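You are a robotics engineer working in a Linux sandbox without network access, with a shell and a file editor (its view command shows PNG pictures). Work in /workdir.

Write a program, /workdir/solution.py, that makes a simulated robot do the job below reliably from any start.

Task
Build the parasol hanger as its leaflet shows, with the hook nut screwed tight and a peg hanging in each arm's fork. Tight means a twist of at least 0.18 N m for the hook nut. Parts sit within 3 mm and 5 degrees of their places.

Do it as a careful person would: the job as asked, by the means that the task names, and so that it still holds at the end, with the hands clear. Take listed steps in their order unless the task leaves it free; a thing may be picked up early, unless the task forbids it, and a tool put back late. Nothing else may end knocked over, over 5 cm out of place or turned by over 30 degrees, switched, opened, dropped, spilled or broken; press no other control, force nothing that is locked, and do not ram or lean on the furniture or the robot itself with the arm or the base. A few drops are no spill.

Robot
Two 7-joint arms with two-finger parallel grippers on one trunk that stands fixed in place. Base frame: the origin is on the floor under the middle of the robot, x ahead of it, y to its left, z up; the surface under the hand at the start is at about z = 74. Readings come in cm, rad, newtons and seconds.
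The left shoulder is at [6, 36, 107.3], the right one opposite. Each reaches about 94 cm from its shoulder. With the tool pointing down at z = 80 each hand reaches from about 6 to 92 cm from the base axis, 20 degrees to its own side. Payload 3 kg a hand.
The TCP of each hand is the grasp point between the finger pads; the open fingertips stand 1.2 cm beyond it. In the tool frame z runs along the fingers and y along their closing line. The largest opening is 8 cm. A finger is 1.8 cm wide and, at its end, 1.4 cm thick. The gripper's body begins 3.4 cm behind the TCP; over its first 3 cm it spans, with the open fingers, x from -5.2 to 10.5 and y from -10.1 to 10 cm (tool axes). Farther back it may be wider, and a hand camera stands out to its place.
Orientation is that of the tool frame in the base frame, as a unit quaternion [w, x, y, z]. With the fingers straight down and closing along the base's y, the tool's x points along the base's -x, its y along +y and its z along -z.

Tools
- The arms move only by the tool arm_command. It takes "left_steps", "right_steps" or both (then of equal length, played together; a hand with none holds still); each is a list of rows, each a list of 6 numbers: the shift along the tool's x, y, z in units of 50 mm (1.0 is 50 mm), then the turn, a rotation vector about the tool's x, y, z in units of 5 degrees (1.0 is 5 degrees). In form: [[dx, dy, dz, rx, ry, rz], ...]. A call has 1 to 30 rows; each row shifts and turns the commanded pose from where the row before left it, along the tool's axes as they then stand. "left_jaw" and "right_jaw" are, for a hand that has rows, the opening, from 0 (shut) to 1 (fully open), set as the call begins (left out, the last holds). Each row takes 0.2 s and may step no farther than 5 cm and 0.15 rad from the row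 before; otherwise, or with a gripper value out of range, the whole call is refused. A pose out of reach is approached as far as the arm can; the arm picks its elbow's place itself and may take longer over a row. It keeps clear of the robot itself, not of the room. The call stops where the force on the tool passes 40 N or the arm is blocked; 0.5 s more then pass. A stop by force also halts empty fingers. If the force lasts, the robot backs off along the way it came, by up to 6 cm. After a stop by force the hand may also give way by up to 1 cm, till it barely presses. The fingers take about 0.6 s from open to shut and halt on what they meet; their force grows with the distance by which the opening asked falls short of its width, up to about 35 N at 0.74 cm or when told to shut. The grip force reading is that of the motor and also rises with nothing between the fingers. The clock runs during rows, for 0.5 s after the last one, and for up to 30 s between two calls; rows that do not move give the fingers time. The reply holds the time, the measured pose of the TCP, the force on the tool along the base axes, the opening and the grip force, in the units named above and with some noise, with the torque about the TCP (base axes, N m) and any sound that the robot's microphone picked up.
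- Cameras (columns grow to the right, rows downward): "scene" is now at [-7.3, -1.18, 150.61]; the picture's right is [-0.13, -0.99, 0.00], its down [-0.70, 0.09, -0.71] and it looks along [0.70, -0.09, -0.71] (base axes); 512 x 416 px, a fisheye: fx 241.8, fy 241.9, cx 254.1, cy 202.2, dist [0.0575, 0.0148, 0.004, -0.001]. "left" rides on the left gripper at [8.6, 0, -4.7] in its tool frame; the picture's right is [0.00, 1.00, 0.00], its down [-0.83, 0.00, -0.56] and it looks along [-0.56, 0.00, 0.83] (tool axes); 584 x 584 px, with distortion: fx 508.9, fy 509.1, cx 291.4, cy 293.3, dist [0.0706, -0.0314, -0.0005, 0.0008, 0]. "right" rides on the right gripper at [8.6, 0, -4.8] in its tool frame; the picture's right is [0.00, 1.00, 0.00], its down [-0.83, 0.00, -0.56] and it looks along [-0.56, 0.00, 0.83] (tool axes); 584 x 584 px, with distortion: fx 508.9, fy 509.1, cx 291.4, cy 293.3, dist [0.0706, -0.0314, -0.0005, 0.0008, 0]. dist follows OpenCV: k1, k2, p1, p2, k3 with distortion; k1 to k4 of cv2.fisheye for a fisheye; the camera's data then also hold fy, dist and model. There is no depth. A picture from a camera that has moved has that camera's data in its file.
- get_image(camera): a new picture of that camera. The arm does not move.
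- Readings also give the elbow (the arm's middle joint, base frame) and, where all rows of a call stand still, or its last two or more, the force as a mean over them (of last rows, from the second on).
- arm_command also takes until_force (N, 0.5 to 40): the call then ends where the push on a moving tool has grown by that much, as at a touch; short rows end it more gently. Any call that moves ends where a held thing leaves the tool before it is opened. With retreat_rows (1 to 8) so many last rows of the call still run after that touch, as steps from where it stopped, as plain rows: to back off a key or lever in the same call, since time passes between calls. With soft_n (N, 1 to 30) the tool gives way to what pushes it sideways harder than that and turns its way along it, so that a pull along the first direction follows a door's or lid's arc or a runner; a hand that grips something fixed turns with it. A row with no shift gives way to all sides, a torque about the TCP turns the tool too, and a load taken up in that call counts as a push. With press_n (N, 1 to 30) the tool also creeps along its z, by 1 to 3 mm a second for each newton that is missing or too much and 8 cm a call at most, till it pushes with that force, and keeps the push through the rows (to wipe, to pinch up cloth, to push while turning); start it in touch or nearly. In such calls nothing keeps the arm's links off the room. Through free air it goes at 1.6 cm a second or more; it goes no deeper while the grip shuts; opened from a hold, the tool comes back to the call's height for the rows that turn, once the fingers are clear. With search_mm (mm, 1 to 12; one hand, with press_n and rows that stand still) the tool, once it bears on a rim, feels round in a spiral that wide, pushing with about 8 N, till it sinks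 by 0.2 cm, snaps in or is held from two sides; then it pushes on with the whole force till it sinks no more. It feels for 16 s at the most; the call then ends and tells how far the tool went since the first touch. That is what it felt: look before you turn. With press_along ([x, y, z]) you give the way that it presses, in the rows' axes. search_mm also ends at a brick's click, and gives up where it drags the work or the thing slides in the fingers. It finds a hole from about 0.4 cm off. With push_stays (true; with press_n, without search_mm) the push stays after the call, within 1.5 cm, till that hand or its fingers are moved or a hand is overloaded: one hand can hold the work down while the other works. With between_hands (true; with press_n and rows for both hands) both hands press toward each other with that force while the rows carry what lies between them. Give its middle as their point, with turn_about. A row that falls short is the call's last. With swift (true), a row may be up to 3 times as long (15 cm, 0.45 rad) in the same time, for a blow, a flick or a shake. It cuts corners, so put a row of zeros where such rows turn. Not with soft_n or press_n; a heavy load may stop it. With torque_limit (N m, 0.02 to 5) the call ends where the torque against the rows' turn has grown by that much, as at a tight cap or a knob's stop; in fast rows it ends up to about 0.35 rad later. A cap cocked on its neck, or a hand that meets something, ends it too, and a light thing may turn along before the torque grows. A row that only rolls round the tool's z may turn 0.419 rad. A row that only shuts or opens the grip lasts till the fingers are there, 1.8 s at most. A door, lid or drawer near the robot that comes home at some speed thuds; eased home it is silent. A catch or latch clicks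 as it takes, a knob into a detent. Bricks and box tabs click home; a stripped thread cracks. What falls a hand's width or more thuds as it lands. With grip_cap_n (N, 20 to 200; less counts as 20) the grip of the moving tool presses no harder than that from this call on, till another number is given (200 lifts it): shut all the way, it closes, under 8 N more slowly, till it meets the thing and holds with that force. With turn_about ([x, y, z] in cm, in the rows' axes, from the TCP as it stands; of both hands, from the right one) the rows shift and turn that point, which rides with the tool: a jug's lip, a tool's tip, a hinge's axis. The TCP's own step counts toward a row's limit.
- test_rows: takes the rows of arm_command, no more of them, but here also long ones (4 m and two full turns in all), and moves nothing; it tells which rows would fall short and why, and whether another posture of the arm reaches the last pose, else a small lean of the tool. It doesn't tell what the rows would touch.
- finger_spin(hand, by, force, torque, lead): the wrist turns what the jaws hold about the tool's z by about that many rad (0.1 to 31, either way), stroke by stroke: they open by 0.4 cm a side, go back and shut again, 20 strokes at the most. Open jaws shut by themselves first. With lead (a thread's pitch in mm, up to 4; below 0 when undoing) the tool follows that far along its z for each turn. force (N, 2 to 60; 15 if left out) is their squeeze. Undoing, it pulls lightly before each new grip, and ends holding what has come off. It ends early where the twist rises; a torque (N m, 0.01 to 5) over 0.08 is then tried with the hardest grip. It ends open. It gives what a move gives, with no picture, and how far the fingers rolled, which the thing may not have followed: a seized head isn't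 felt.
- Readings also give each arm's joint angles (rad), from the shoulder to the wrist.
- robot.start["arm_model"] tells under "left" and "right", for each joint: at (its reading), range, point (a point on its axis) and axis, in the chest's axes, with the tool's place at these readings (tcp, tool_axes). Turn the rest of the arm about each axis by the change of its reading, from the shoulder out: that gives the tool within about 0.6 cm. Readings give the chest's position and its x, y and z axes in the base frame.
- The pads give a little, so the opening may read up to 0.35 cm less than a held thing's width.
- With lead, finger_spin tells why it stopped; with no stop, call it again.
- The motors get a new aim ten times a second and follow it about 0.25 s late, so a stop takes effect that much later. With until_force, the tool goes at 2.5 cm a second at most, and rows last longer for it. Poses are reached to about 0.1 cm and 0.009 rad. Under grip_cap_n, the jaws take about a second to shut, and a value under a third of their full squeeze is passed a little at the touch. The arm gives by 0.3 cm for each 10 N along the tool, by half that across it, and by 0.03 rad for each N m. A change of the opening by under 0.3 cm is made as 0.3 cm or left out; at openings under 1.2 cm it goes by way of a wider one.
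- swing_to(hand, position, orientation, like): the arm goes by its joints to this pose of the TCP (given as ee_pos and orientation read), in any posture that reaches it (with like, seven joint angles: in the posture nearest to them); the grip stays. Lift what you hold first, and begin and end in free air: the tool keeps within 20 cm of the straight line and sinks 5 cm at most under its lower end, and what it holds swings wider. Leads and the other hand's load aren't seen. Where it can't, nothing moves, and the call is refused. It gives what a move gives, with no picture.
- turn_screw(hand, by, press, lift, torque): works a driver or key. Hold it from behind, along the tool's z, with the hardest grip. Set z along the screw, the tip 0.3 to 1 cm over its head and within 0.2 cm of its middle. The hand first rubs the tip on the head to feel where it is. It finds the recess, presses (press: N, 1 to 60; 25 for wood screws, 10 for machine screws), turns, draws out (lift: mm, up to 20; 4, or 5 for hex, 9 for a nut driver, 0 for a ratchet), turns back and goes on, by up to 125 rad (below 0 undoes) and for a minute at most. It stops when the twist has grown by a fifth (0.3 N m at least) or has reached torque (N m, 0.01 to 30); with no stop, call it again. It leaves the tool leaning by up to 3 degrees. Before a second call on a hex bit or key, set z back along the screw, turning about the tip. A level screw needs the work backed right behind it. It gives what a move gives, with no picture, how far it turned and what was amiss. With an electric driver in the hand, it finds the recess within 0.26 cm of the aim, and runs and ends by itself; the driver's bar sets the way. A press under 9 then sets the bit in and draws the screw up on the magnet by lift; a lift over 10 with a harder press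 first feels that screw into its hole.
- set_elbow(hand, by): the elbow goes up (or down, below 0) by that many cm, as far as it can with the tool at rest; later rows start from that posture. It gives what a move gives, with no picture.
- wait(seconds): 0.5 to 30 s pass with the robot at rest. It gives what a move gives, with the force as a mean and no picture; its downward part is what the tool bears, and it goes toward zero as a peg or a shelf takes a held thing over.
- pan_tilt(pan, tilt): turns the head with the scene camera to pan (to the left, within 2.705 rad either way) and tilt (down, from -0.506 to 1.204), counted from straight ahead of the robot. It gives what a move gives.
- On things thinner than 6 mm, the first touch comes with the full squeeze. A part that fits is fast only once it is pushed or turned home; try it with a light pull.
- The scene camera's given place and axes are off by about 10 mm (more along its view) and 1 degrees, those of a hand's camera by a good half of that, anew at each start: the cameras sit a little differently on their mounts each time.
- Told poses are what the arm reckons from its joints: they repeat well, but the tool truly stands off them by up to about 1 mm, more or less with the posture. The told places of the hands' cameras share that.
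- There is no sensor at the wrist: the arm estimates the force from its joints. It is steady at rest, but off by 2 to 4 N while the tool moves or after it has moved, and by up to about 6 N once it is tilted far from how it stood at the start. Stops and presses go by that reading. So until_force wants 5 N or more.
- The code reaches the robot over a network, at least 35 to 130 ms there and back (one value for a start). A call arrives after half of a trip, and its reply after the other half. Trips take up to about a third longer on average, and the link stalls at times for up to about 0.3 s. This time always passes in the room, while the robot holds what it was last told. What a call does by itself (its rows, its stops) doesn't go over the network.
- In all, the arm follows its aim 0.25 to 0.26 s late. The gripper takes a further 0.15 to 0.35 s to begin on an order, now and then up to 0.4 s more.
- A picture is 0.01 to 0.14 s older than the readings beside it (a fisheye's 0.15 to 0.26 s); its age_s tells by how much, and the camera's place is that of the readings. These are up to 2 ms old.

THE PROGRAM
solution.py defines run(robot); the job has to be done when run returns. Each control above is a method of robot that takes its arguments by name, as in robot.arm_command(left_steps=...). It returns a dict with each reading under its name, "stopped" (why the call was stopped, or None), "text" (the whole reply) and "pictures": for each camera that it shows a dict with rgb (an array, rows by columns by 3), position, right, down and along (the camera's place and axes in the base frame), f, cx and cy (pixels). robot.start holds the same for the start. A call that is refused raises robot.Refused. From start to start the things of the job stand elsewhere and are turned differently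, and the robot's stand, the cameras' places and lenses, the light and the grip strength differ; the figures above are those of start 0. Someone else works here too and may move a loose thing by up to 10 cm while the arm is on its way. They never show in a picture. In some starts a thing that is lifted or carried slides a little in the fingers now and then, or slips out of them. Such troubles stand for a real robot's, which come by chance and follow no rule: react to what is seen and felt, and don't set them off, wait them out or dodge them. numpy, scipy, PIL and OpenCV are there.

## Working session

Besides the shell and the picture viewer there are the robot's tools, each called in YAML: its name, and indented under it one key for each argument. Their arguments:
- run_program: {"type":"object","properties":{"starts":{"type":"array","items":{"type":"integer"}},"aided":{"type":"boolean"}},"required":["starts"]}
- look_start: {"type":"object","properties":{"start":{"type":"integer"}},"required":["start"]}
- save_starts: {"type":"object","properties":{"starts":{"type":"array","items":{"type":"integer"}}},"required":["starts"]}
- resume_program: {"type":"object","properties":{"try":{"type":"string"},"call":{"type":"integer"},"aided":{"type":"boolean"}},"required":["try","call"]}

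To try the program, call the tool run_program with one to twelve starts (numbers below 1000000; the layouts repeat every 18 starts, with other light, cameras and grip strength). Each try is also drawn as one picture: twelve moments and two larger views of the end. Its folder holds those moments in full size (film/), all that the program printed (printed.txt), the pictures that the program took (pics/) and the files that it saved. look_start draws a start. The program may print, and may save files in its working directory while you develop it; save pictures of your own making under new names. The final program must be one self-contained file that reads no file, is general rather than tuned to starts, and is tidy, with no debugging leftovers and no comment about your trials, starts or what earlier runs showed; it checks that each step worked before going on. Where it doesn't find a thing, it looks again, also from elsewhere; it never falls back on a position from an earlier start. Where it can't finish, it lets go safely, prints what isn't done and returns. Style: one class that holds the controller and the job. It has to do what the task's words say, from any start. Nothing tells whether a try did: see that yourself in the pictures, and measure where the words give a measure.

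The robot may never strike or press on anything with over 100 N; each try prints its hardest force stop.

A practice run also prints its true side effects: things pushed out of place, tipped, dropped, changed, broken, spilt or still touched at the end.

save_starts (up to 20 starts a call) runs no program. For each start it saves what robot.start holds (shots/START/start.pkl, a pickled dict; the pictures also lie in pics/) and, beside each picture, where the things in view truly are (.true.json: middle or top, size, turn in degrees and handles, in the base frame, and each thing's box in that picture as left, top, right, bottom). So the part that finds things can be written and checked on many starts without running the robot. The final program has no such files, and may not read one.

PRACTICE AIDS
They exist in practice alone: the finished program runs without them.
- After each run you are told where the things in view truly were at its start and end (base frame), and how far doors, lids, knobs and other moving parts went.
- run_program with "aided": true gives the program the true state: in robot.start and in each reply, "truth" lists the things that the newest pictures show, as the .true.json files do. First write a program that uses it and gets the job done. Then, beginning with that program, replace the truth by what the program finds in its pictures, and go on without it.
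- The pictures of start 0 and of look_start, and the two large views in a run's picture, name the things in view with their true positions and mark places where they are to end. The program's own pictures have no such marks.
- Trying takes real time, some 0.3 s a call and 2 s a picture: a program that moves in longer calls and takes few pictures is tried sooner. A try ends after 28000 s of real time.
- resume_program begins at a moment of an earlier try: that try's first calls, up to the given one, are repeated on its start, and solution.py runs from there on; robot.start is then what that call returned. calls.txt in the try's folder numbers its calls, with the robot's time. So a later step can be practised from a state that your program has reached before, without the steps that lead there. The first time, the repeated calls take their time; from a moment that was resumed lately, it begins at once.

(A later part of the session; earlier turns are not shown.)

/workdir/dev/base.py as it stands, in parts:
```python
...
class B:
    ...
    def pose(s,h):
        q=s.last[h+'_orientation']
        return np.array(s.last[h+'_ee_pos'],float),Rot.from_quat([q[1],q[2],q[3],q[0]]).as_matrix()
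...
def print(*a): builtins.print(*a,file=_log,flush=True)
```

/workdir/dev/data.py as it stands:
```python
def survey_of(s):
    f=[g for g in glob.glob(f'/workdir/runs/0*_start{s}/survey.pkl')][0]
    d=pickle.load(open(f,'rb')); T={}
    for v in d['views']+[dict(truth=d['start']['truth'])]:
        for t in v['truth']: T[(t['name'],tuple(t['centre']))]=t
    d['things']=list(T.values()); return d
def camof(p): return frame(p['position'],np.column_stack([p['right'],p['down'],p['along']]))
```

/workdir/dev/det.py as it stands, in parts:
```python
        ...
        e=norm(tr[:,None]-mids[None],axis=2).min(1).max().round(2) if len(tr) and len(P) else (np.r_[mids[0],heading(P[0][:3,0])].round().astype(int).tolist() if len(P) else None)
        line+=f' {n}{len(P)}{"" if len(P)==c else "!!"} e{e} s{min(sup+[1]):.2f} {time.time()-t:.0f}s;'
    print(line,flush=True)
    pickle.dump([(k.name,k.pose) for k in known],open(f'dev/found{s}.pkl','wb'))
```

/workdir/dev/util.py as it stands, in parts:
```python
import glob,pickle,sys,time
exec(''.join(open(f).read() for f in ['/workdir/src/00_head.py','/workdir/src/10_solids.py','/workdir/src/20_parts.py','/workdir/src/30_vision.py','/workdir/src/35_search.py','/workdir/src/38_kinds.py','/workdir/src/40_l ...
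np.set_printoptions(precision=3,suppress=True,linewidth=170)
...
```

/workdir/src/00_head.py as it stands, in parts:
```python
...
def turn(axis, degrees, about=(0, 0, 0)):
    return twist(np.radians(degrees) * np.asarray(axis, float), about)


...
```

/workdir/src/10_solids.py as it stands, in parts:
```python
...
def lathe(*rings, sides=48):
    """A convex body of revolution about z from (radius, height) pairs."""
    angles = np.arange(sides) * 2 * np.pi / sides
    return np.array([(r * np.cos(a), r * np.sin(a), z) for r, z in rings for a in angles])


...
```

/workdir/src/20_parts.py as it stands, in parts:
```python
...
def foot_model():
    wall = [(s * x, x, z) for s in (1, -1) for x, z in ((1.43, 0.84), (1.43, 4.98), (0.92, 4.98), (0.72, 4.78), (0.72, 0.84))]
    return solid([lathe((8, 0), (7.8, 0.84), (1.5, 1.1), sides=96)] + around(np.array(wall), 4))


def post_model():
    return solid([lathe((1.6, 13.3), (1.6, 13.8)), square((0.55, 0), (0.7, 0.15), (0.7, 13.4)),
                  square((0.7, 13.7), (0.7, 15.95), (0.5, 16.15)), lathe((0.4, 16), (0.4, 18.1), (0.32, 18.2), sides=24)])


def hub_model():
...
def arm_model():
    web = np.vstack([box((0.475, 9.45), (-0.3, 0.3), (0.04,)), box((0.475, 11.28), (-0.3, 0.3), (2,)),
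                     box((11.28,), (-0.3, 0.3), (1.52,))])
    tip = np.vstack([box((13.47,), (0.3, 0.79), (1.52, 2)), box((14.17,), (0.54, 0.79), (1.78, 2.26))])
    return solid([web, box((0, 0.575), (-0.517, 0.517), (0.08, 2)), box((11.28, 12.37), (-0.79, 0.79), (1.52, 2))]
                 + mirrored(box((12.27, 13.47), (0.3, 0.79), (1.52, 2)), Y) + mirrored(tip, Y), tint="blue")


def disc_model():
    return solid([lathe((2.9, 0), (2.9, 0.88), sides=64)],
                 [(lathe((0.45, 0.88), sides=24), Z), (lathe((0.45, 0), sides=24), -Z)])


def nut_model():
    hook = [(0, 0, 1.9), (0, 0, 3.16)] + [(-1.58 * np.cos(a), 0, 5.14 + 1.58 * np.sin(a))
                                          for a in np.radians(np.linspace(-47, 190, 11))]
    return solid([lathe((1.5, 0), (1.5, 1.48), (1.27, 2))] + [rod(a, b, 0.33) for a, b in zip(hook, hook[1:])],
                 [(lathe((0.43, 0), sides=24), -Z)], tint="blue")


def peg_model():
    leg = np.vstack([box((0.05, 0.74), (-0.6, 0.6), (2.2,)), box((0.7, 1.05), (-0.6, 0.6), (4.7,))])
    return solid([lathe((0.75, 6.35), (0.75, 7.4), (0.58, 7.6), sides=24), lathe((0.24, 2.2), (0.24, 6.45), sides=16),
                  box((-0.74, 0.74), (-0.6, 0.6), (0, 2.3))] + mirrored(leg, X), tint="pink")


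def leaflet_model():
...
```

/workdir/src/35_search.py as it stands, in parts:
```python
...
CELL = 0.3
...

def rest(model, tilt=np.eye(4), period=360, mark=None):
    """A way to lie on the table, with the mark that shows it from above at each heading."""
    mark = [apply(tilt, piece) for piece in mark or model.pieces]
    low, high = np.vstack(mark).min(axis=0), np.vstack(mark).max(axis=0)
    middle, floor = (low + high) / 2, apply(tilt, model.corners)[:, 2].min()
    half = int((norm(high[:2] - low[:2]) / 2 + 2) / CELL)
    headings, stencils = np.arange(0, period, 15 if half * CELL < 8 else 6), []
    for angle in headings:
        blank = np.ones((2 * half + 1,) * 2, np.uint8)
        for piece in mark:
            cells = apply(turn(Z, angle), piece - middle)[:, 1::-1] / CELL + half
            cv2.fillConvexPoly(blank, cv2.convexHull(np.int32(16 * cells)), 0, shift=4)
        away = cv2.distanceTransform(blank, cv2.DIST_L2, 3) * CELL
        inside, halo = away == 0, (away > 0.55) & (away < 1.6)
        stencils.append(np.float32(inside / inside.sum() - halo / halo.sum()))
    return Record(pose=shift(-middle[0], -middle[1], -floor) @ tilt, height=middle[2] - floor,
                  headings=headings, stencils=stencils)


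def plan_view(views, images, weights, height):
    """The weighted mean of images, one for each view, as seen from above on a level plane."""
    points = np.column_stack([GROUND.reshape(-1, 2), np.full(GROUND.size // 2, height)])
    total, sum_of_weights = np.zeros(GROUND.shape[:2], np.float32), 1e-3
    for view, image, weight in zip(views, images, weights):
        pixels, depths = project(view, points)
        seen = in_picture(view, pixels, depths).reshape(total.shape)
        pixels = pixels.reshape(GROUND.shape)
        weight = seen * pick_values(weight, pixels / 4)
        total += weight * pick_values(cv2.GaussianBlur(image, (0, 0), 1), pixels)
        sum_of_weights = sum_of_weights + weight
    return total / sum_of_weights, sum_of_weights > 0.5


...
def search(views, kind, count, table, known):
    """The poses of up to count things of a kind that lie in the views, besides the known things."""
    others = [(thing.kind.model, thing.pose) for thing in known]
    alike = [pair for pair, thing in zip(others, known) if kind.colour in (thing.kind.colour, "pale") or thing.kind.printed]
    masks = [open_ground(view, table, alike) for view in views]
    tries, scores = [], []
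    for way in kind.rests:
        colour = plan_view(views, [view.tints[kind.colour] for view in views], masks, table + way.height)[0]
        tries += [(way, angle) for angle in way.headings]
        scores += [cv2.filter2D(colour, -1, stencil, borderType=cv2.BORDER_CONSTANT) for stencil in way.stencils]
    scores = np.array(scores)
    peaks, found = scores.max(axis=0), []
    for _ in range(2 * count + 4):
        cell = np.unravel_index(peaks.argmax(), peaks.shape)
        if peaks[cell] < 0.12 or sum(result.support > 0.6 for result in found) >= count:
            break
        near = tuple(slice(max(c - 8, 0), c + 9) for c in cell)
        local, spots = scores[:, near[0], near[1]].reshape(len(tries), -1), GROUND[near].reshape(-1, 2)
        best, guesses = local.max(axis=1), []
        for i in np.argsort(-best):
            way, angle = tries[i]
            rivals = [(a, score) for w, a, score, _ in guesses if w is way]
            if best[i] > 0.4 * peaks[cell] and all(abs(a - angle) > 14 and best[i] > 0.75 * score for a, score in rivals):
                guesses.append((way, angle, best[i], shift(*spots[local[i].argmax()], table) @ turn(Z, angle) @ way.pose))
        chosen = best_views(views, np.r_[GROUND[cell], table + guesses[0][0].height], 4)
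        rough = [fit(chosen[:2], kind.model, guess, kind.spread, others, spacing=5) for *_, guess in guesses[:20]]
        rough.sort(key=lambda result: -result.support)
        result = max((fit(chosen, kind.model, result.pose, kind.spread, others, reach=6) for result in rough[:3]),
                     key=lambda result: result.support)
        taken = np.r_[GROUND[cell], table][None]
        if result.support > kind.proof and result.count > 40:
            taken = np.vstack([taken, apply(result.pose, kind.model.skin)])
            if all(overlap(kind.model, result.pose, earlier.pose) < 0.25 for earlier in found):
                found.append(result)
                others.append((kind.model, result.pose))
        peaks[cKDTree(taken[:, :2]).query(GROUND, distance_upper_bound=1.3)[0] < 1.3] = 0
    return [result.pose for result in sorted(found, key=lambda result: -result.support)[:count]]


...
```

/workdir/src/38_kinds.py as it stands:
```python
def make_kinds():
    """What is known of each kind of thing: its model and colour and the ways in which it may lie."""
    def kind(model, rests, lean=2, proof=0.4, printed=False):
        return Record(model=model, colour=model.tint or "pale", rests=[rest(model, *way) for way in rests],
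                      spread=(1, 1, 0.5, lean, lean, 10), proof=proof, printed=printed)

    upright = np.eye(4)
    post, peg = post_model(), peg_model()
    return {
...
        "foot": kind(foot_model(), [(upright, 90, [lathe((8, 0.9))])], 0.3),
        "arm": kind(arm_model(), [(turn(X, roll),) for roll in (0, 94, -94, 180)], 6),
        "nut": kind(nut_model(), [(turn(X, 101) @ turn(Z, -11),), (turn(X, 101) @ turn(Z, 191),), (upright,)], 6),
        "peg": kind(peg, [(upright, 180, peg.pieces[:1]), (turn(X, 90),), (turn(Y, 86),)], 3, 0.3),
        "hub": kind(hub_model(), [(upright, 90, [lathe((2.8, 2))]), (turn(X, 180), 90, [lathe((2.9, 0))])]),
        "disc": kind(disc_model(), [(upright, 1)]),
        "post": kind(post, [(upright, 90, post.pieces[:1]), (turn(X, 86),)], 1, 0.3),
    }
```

```bash
cd /workdir; python - <<'E'
s=open('/workdir/src/35_search.py').read()
s=s.replace('def rest(model, tilt=np.eye(4), period=360, mark=None):','def rest(model, tilt, step=15, period=360, mark=None):')
s=s.replace("np.arange(0, period, 15 if half * CELL < 8 else 6), []","np.arange(0, period, step), []")
s=s.replace('''    return total / sum_of_weights, sum_of_weights > 0.5
''','''    nearby = cv2.GaussianBlur(total, (0, 0), 10) / cv2.GaussianBlur(sum_of_weights, (0, 0), 10)
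    return (total + 0.1 * nearby) / (sum_of_weights + 0.1), sum_of_weights > 0.5
''')
s=s.replace("scores += [cv2.filter2D(colour, -1, stencil, borderType=cv2.BORDER_CONSTANT) for stencil in way.stencils]","scores += [cv2.filter2D(colour, -1, stencil) for stencil in way.stencils]")
s=s.replace('''    for _ in range(2 * count + 4):
        cell = np.unravel_index(peaks.argmax(), peaks.shape)
        if peaks[cell] < 0.12 or sum(result.support > 0.6 for result in found) >= count:
            break
''','''    for _ in range(2 * count + 8):
        cell = np.unravel_index(peaks.argmax(), peaks.shape)
        sure = [result.peak for result in found if result.support > 1.3 * kind.proof]
        if peaks[cell] < (0.75 * min(sure) if len(sure) >= count else 0.12):
            break
''')
s=s.replace("guesses[:20]","guesses").replace("                found.append(result)\n","                result.peak = peaks[cell]\n                found.append(result)\n").replace("distance_upper_bound=1.3)[0] < 1.3]","distance_upper_bound=2)[0] < 2]")
open('/workdir/src/35_search.py','w').write(s)
open('/workdir/src/38_kinds.py','w').write('''def make_kinds():
    """What is known of each kind of thing: its model and colour and the ways in which it may lie."""
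    def kind(model, rests, lean=2, proof=0.42, printed=False):
        return Record(model=model, colour=model.tint or "pale", rests=[rest(model, *way) for way in rests],
                      spread=(1, 1, 0.5, lean, lean, 10), proof=proof, printed=printed)

    upright = np.eye(4)
    post, peg, nut = post_model(), peg_model(), nut_model()
    return {
        "leaflet": kind(leaflet_model(), [], printed=True),
        "foot": kind(foot_model(), [(upright, 15, 90, [lathe((8, 0.9))])], 0.3),
        "arm": kind(arm_model(), [(turn(X, roll), 6) for roll in (0, 94, -94, 180)], 6, 0.36),
        "nut": kind(nut, [(turn(X, 99.3) @ turn(Z, -8),), (turn(X, 99.3) @ turn(Z, 188),), (upright, 30, 360, nut.pieces[:1])], 6),
        "peg": kind(peg, [(upright, 30, 180, peg.pieces[:1]), (turn(X, 90),), (turn(Y, 86),)], 3, 0.3),
        "disc": kind(disc_model(), [(upright, 1, 1)], proof=0.5),
        "hub": kind(hub_model(), [(upright, 15, 90, [lathe((2.8, 2))]), (turn(X, 180), 15, 90, [lathe((2.9, 0))])]),
        "post": kind(post, [(upright, 30, 90, post.pieces[:1]), (turn(X, 86), 6)], 1),
    }


''')
s=open('/workdir/dev/det.py').read()
s=s.replace("line+=f' {n}{len(P)}{\"\" if len(P)==c else \"!!\"} e{e} s{min(sup+[1]):.2f} {time.time()-t:.0f}s;'","line+=f' {n[:3]}{\"\" if len(P)==c else \"!!\"} {e if np.isscalar(e) else P and P[0][2,2].round(1)}/{min(sup+[1]):.2f}/{time.time()-t:.0f}' if n not in ('leaflet','foot') else ''")
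s=s.replace("    print(line,flush=True)","    print(line,'rolls',[int(round(np.degrees(np.arctan2(k.pose[2,1],k.pose[2,2])))) for k in known if k.name=='arm' and k.pose[2,2]<.95],flush=True)")
open('/workdir/dev/det.py','w').write(s)
E
export OMP_NUM_THREADS=1 OPENBLAS_NUM_THREADS=1; (python dev/det.py 0 1 2 3 4 5 6 7 8 > /tmp/a.txt 2>&1 & python dev/det.py 9 10 11 12 13 14 15 16 17 > /tmp/b.txt 2>&1; wait); cat /tmp/a.txt /tmp/b.txt
```

```text
0.6154146194458008
0: arm 0.24/0.62/6 nut -0.2/0.70/2 peg 0.24/0.47/6 dis 0.17/0.75/1 hub 0.09/0.61/3 pos 0.11/0.65/3 rolls []
1: arm 0.26/0.66/6 nut -0.2/0.79/2 peg 0.33/0.38/8 dis 0.2/0.85/1 hub 0.05/0.71/3 pos 0.16/0.68/2 rolls []
2: arm 0.45/0.53/8 nut -0.2/0.64/3 peg 0.19/0.45/8 dis 0.15/0.88/1 hub 0.16/0.71/3 pos!! []/1.00/3 rolls [-88, 87]
3: arm 0.4/0.66/7 nut -0.2/0.71/3 peg 0.18/0.41/6 dis 0.15/0.79/1 hub 0.29/0.60/2 pos!! []/1.00/3 rolls []
4: arm 0.39/0.55/7 nut 0.47/0.58/3 peg 0.16/0.43/6 dis 0.18/0.69/1 hub 0.24/0.66/3 pos!! []/1.00/3 rolls []
5: arm 0.18/0.62/7 nut 1.0/0.59/6 peg 0.19/0.46/6 dis 0.08/0.88/1 hub 0.13/0.68/3 pos 0.17/0.64/3 rolls [91]
6: arm 0.28/0.55/7 nut -0.2/0.67/3 peg 0.32/0.45/9 dis 0.06/0.87/1 hub 0.1/0.63/3 pos!! []/1.00/3 rolls []
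7: arm 0.56/0.50/8 nut -0.2/0.68/3 peg 0.24/0.46/7 dis 0.17/0.76/1 hub 0.19/0.60/5 pos 0.17/0.70/4 rolls []
8: arm 0.42/0.47/17 nut -0.2/0.73/3 peg 0.2/0.49/10 dis 0.39/0.87/1 hub 0.24/0.71/3 pos!! []/1.00/4 rolls []
0.5623960494995117
9: arm 0.26/0.47/16 nut -0.2/0.71/3 peg 0.29/0.40/21 dis 0.11/0.79/1 hub 0.14/0.62/3 pos 0.08/0.67/2 rolls []
10: arm 0.25/0.56/7 nut -0.2/0.64/3 peg 0.17/0.45/7 dis 0.13/0.77/1 hub 0.2/0.72/5 pos 0.21/0.73/4 rolls [91]
11: arm 0.31/0.58/7 nut 0.12/0.72/2 peg 0.19/0.46/8 dis 0.06/0.73/1 hub 0.1/0.61/6 pos!! []/1.00/3 rolls []
12: arm 0.3/0.52/8 nut -0.2/0.76/3 peg 0.12/0.41/8 dis 0.16/0.75/1 hub 0.13/0.60/3 pos 0.38/0.62/2 rolls []
13: arm 0.35/0.59/6 nut 0.17/0.70/3 peg 0.18/0.44/7 dis 0.22/0.85/1 hub 0.27/0.48/13 pos 0.15/0.68/4 rolls []
14: arm 0.46/0.62/7 nut -0.2/0.65/3 peg 0.19/0.44/7 dis 0.2/0.80/1 hub 0.18/0.64/3 pos!! []/1.00/4 rolls []
15: arm 0.25/0.52/11 nut -0.2/0.51/19 peg 0.26/0.38/23 dis 0.06/0.72/1 hub 0.14/0.69/3 pos 0.15/0.76/3 rolls []
16: arm 0.41/0.64/7 nut -0.2/0.69/3 peg 0.11/0.40/22 dis 0.31/0.82/1 hub 0.33/0.64/6 pos!! []/1.00/3 rolls []
17: arm 0.28/0.42/21 nut -0.2/0.60/4 peg 0.18/0.43/7 dis 0.15/0.81/1 hub 0.2/0.64/4 pos 0.15/0.67/3 rolls [20]
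```

```bash
cd /workdir; ls; ls src dev; wc -l src/* dev/*.py
```

```text
dev
pics
runs
shots
solution.py
src
start0
v
dev:
base.py
cal0.py
data.py
det.py
found0.pkl
found1.pkl
found10.pkl
found11.pkl
found12.pkl
found13.pkl
found14.pkl
found15.pkl
found16.pkl
found17.pkl
found2.pkl
found3.pkl
found4.pkl
found5.pkl
found6.pkl
found7.pkl
found8.pkl
found9.pkl
he_foot.pkl
m_arm.py
m_fin.py
m_hub.py
m_rest.py
mont.py
mounts.pkl
show.py
t.py
util.py

src:
00_head.py
10_solids.py
20_parts.py
30_vision.py
35_search.py
38_kinds.py
40_limbs.py
   79 src/00_head.py
   89 src/10_solids.py
   56 src/20_parts.py
  183 src/30_vision.py
  114 src/35_search.py
   20 src/38_kinds.py
   67 src/40_limbs.py
   66 dev/base.py
   72 dev/cal0.py
    7 dev/data.py
   22 dev/det.py
   27 dev/m_arm.py
   40 dev/m_fin.py
   25 dev/m_hub.py
   48 dev/m_rest.py
   14 dev/mont.py
    7 dev/show.py
   11 dev/t.py
   56 dev/util.py
 1003 total
```

```bash
cd /workdir; cat src/00_head.py src/10_solids.py src/20_parts.py
```

```text
"""Builds the parasol hanger: post, hub, eight arms, locking disc, hook nut and eight pegs.

Lengths are in cm and poses are 4 x 4 matrices in the base frame unless said otherwise. Parts are
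located by fitting their models to the edges in the hand cameras' pictures, and every move is
checked against a model of what stands on the table.
"""
from itertools import combinations, product
from types import SimpleNamespace as Record

import cv2
import numpy as np
from scipy.optimize import least_squares
from scipy.spatial import ConvexHull, cKDTree
from scipy.spatial.transform import Rotation

X, Y, Z = np.eye(3)
inv = np.linalg.inv
norm = np.linalg.norm


# ---------------------------------------------------------------- geometry

def shift(x=0.0, y=0.0, z=0.0):
    pose = np.eye(4)
    pose[:3, 3] = x, y, z
    return pose


def twist(rotvec, about=(0, 0, 0)):
    """The turn by a rotation vector (rad) about a point."""
    pose = np.eye(4)
    pose[:3, :3] = cv2.Rodrigues(np.asarray(rotvec, float))[0]
    pose[:3, 3] = about - pose[:3, :3] @ about
    return pose


def turn(axis, degrees, about=(0, 0, 0)):
    return twist(np.radians(degrees) * np.asarray(axis, float), about)


def frame(origin, axes):
    pose = shift(*origin)
    left, _, right = np.linalg.svd(np.asarray(axes, float))
    pose[:3, :3] = left @ right
    return pose


def apply(pose, points):
    return np.asarray(points, float) @ pose[:3, :3].T + pose[:3, 3]


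def unit(vectors):
    return vectors / np.maximum(norm(vectors, axis=-1, keepdims=True), 1e-12)


def rotvec_of(pose):
    return Rotation.from_matrix(pose[:3, :3]).as_rotvec()


def angle_between(a, b):
    return np.degrees(np.arccos(np.clip(unit(a) @ unit(b), -1, 1)))


def heading(vector):
    return np.degrees(np.arctan2(vector[1], vector[0]))


def blend(a, b, share):
    """The pose that lies that share of the straight way from a to b."""
    pose = a @ twist(share * rotvec_of(inv(a) @ b))
    pose[:3, 3] = a[:3, 3] + share * (b[:3, 3] - a[:3, 3])
    return pose


def apart(a, b):
    """Distance (cm) and angle (degrees) between two poses."""
    return norm(a[:3, 3] - b[:3, 3]), np.degrees(norm(rotvec_of(inv(a) @ b)))


# ---------------------------------------------------------------- solid models

def box(xs, ys, zs):
    return np.array(list(product(xs, ys, zs)), float)


def lathe(*rings, sides=48):
    """A convex body of revolution about z from (radius, height) pairs."""
    angles = np.arange(sides) * 2 * np.pi / sides
    return np.array([(r * np.cos(a), r * np.sin(a), z) for r, z in rings for a in angles])


def square(*rings):
    """A convex body of square section from (half width, height) pairs."""
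    return np.vstack([box((-r, r), (-r, r), (z,)) for r, z in rings])


def mirrored(piece, axis):
    return [piece, piece * (1 - 2 * axis)]


def rod(a, b, radius):
    a, b = np.array(a, float), np.array(b, float)
    along = unit(b - a)
    return apply(frame(a, np.column_stack([np.cross(Y, along), Y, along])),
                 lathe((radius, 0), (radius, norm(b - a)), sides=20))


def solid(pieces, mouths=(), tint=None):
    """A model made of convex pieces, with points along its edges and over its skin.

    A mouth is the outline of an opening in a face, given with that face's normal.
    """
    planes, edges, skin = [], [], []
    for piece in pieces:
        hull = ConvexHull(piece)
        face = np.argmax(hull.equations[:, :3] @ hull.equations[:, :3].T > 1 - 1e-7, axis=1)
        planes.append(hull.equations[np.unique(face)])
        for i, (corners, neighbours) in enumerate(zip(hull.simplices, hull.neighbors)):
            for k, j in enumerate(neighbours):
                if i < j and face[i] != face[j]:
                    edges.append((*piece[np.delete(corners, k)], *hull.equations[[i, j], :3]))
            a, b, c = piece[corners]
            steps = int(max(norm(b - a), norm(c - a), norm(c - b)) / 0.5) + 1
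            u, v = np.mgrid[:steps + 1, :steps + 1].reshape(2, -1, 1) / steps
            skin.append((a + u * (b - a) + v * (c - a))[(u + v)[:, 0] <= 1 + 1e-9])
    model = Record(planes=np.vstack(planes), first=np.cumsum([0] + [len(p) for p in planes[:-1]]),
                   pieces=pieces, corners=np.vstack(pieces), tint=tint)
    samples = []
    for a, b, n1, n2 in edges + [(a, b, normal, unit(ring.mean(0) - (a + b) / 2))
                                 for ring, normal in mouths for a, b in zip(ring, np.roll(ring, 1, 0))]:
        count = int(norm(b - a) / 0.06) + 1
        points = a + (np.arange(count)[:, None] + 0.5) / count * (b - a)
        samples.append(np.hstack([points, np.tile(np.r_[unit(b - a), n1, n2], (count, 1))]))
    samples = np.vstack(samples)
    point, n1, n2 = samples[:, :3], samples[:, 6:9], samples[:, 9:]
    keep = np.ones(len(point), bool)
    for a, b in ((n1, n2), (n2, n1)):
        outward = unit(b - a * np.sum(a * b, axis=1, keepdims=True))
        keep &= depth_in(model, point + 0.02 * outward - 0.002 * a) < 0
    keep |= np.any([cKDTree(ring).query(point)[0] < norm(ring[0] - ring[1]) for ring, _ in mouths], axis=0) & (
        np.arange(len(point)) >= sum(int(norm(e[1] - e[0]) / 0.06) + 1 for e in edges))
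    order = np.random.default_rng(0).permutation(np.flatnonzero(keep))
    model.point, model.tangent, model.n1, model.n2 = np.split(samples[order], 4, axis=1)
    model.sharp = np.sum(model.n1 * model.n2, axis=1) < 0.85
    skin = np.vstack(skin)
    skin = skin[np.argsort(-norm(skin - skin.mean(0), axis=1))]
    model.skin = skin[np.unique(np.floor(skin / 0.5), axis=0, return_index=True)[1]]
    model.middle = (model.corners.min(0) + model.corners.max(0)) / 2
    model.radius = norm(model.corners - model.middle, axis=1).max()
    return model


def depth_in(model, points):
    """How deep points lie in a model; below 0 they are at least that far outside it."""
    heights = points @ model.planes[:, :3].T + model.planes[:, 3]
    return -np.maximum.reduceat(heights, model.first, axis=1).min(axis=1)


def first_hit(model, eye, points):
    """The share of the way from the eye to each point at which the model is met, or infinity."""
    slope = (points - eye) @ model.planes[:, :3].T
    slope[np.abs(slope) < 1e-12] = 1e-12
    share = -(model.planes[:, :3] @ eye + model.planes[:, 3]) / slope
    enter = np.maximum.reduceat(np.where(slope < 0, share, 0), model.first, axis=1)
    leave = np.minimum.reduceat(np.where(slope > 0, share, np.inf), model.first, axis=1)
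    return np.where(enter < leave - 1e-5, enter, np.inf).min(axis=1)


# ---------------------------------------------------------------- the parts

def around(piece, count):
    return [apply(turn(Z, 360 * k / count), piece) for k in range(count)]


def foot_model():
    wall = [(s * x, x, z) for s in (1, -1) for x, z in ((1.43, 0.84), (1.43, 4.98), (0.92, 4.98), (0.72, 4.78), (0.72, 0.84))]
    return solid([lathe((8, 0), (7.8, 0.84), (1.5, 1.1), sides=96)] + around(np.array(wall), 4))


def post_model():
    return solid([lathe((1.6, 13.3), (1.6, 13.8)), square((0.55, 0), (0.7, 0.15), (0.7, 13.4)),
                  square((0.7, 13.7), (0.7, 15.95), (0.5, 16.15)), lathe((0.4, 16), (0.4, 18.1), (0.32, 18.2), sides=24)])


def hub_model():
    slant, corner = np.tan(np.pi / 8), 1 / np.cos(np.pi / 8)
    half_tooth = np.array([point for inner, gap, z in ((2.05, 0.32, 0.36), (2.05, 0.32, 2.2), (2.185, 0.455, 2.4))
                           for point in ((inner, gap, z), (inner, inner * slant, z), (2.71, gap, z), (2.71, 2.71 * slant, z))])
    core = apply(turn(Z, 22.5), lathe((1.43 * corner, 0.36), (1.43 * corner, 2.2), (1.295 * corner, 2.4), sides=8))
    hole = np.vstack(around(np.array([(0.728, 0.728, 2.4)]), 4))
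    return solid([lathe((2.94, 0), (2.94, 0.36)), core] + around(half_tooth, 8) + around(half_tooth * (1, -1, 1), 8),
                 [(hole, Z), (hole * (1, 1, 0), -Z)])


def arm_model():
    web = np.vstack([box((0.475, 9.45), (-0.3, 0.3), (0.04,)), box((0.475, 11.28), (-0.3, 0.3), (2,)),
                     box((11.28,), (-0.3, 0.3), (1.52,))])
    tip = np.vstack([box((13.47,), (0.3, 0.79), (1.52, 2)), box((14.17,), (0.54, 0.79), (1.78, 2.26))])
    return solid([web, box((0, 0.575), (-0.517, 0.517), (0.08, 2)), box((11.28, 12.37), (-0.79, 0.79), (1.52, 2))]
                 + mirrored(box((12.27, 13.47), (0.3, 0.79), (1.52, 2)), Y) + mirrored(tip, Y), tint="blue")


def disc_model():
    return solid([lathe((2.9, 0), (2.9, 0.88), sides=64)],
                 [(lathe((0.45, 0.88), sides=24), Z), (lathe((0.45, 0), sides=24), -Z)])


def nut_model():
    hook = [(0, 0, 1.9), (0, 0, 3.16)] + [(-1.58 * np.cos(a), 0, 5.14 + 1.58 * np.sin(a))
                                          for a in np.radians(np.linspace(-47, 190, 11))]
    return solid([lathe((1.5, 0), (1.5, 1.48), (1.27, 2))] + [rod(a, b, 0.33) for a, b in zip(hook, hook[1:])],
                 [(lathe((0.43, 0), sides=24), -Z)], tint="blue")


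def peg_model():
    leg = np.vstack([box((0.05, 0.74), (-0.6, 0.6), (2.2,)), box((0.7, 1.05), (-0.6, 0.6), (4.7,))])
    return solid([lathe((0.75, 6.35), (0.75, 7.4), (0.58, 7.6), sides=24), lathe((0.24, 2.2), (0.24, 6.45), sides=16),
                  box((-0.74, 0.74), (-0.6, 0.6), (0, 2.3))] + mirrored(leg, X), tint="pink")


def leaflet_model():
    return solid([np.vstack([box((0, 19.3), (-21, 21), (0,)), box((14.5,), (-21, 21), (26.5,))])])
```

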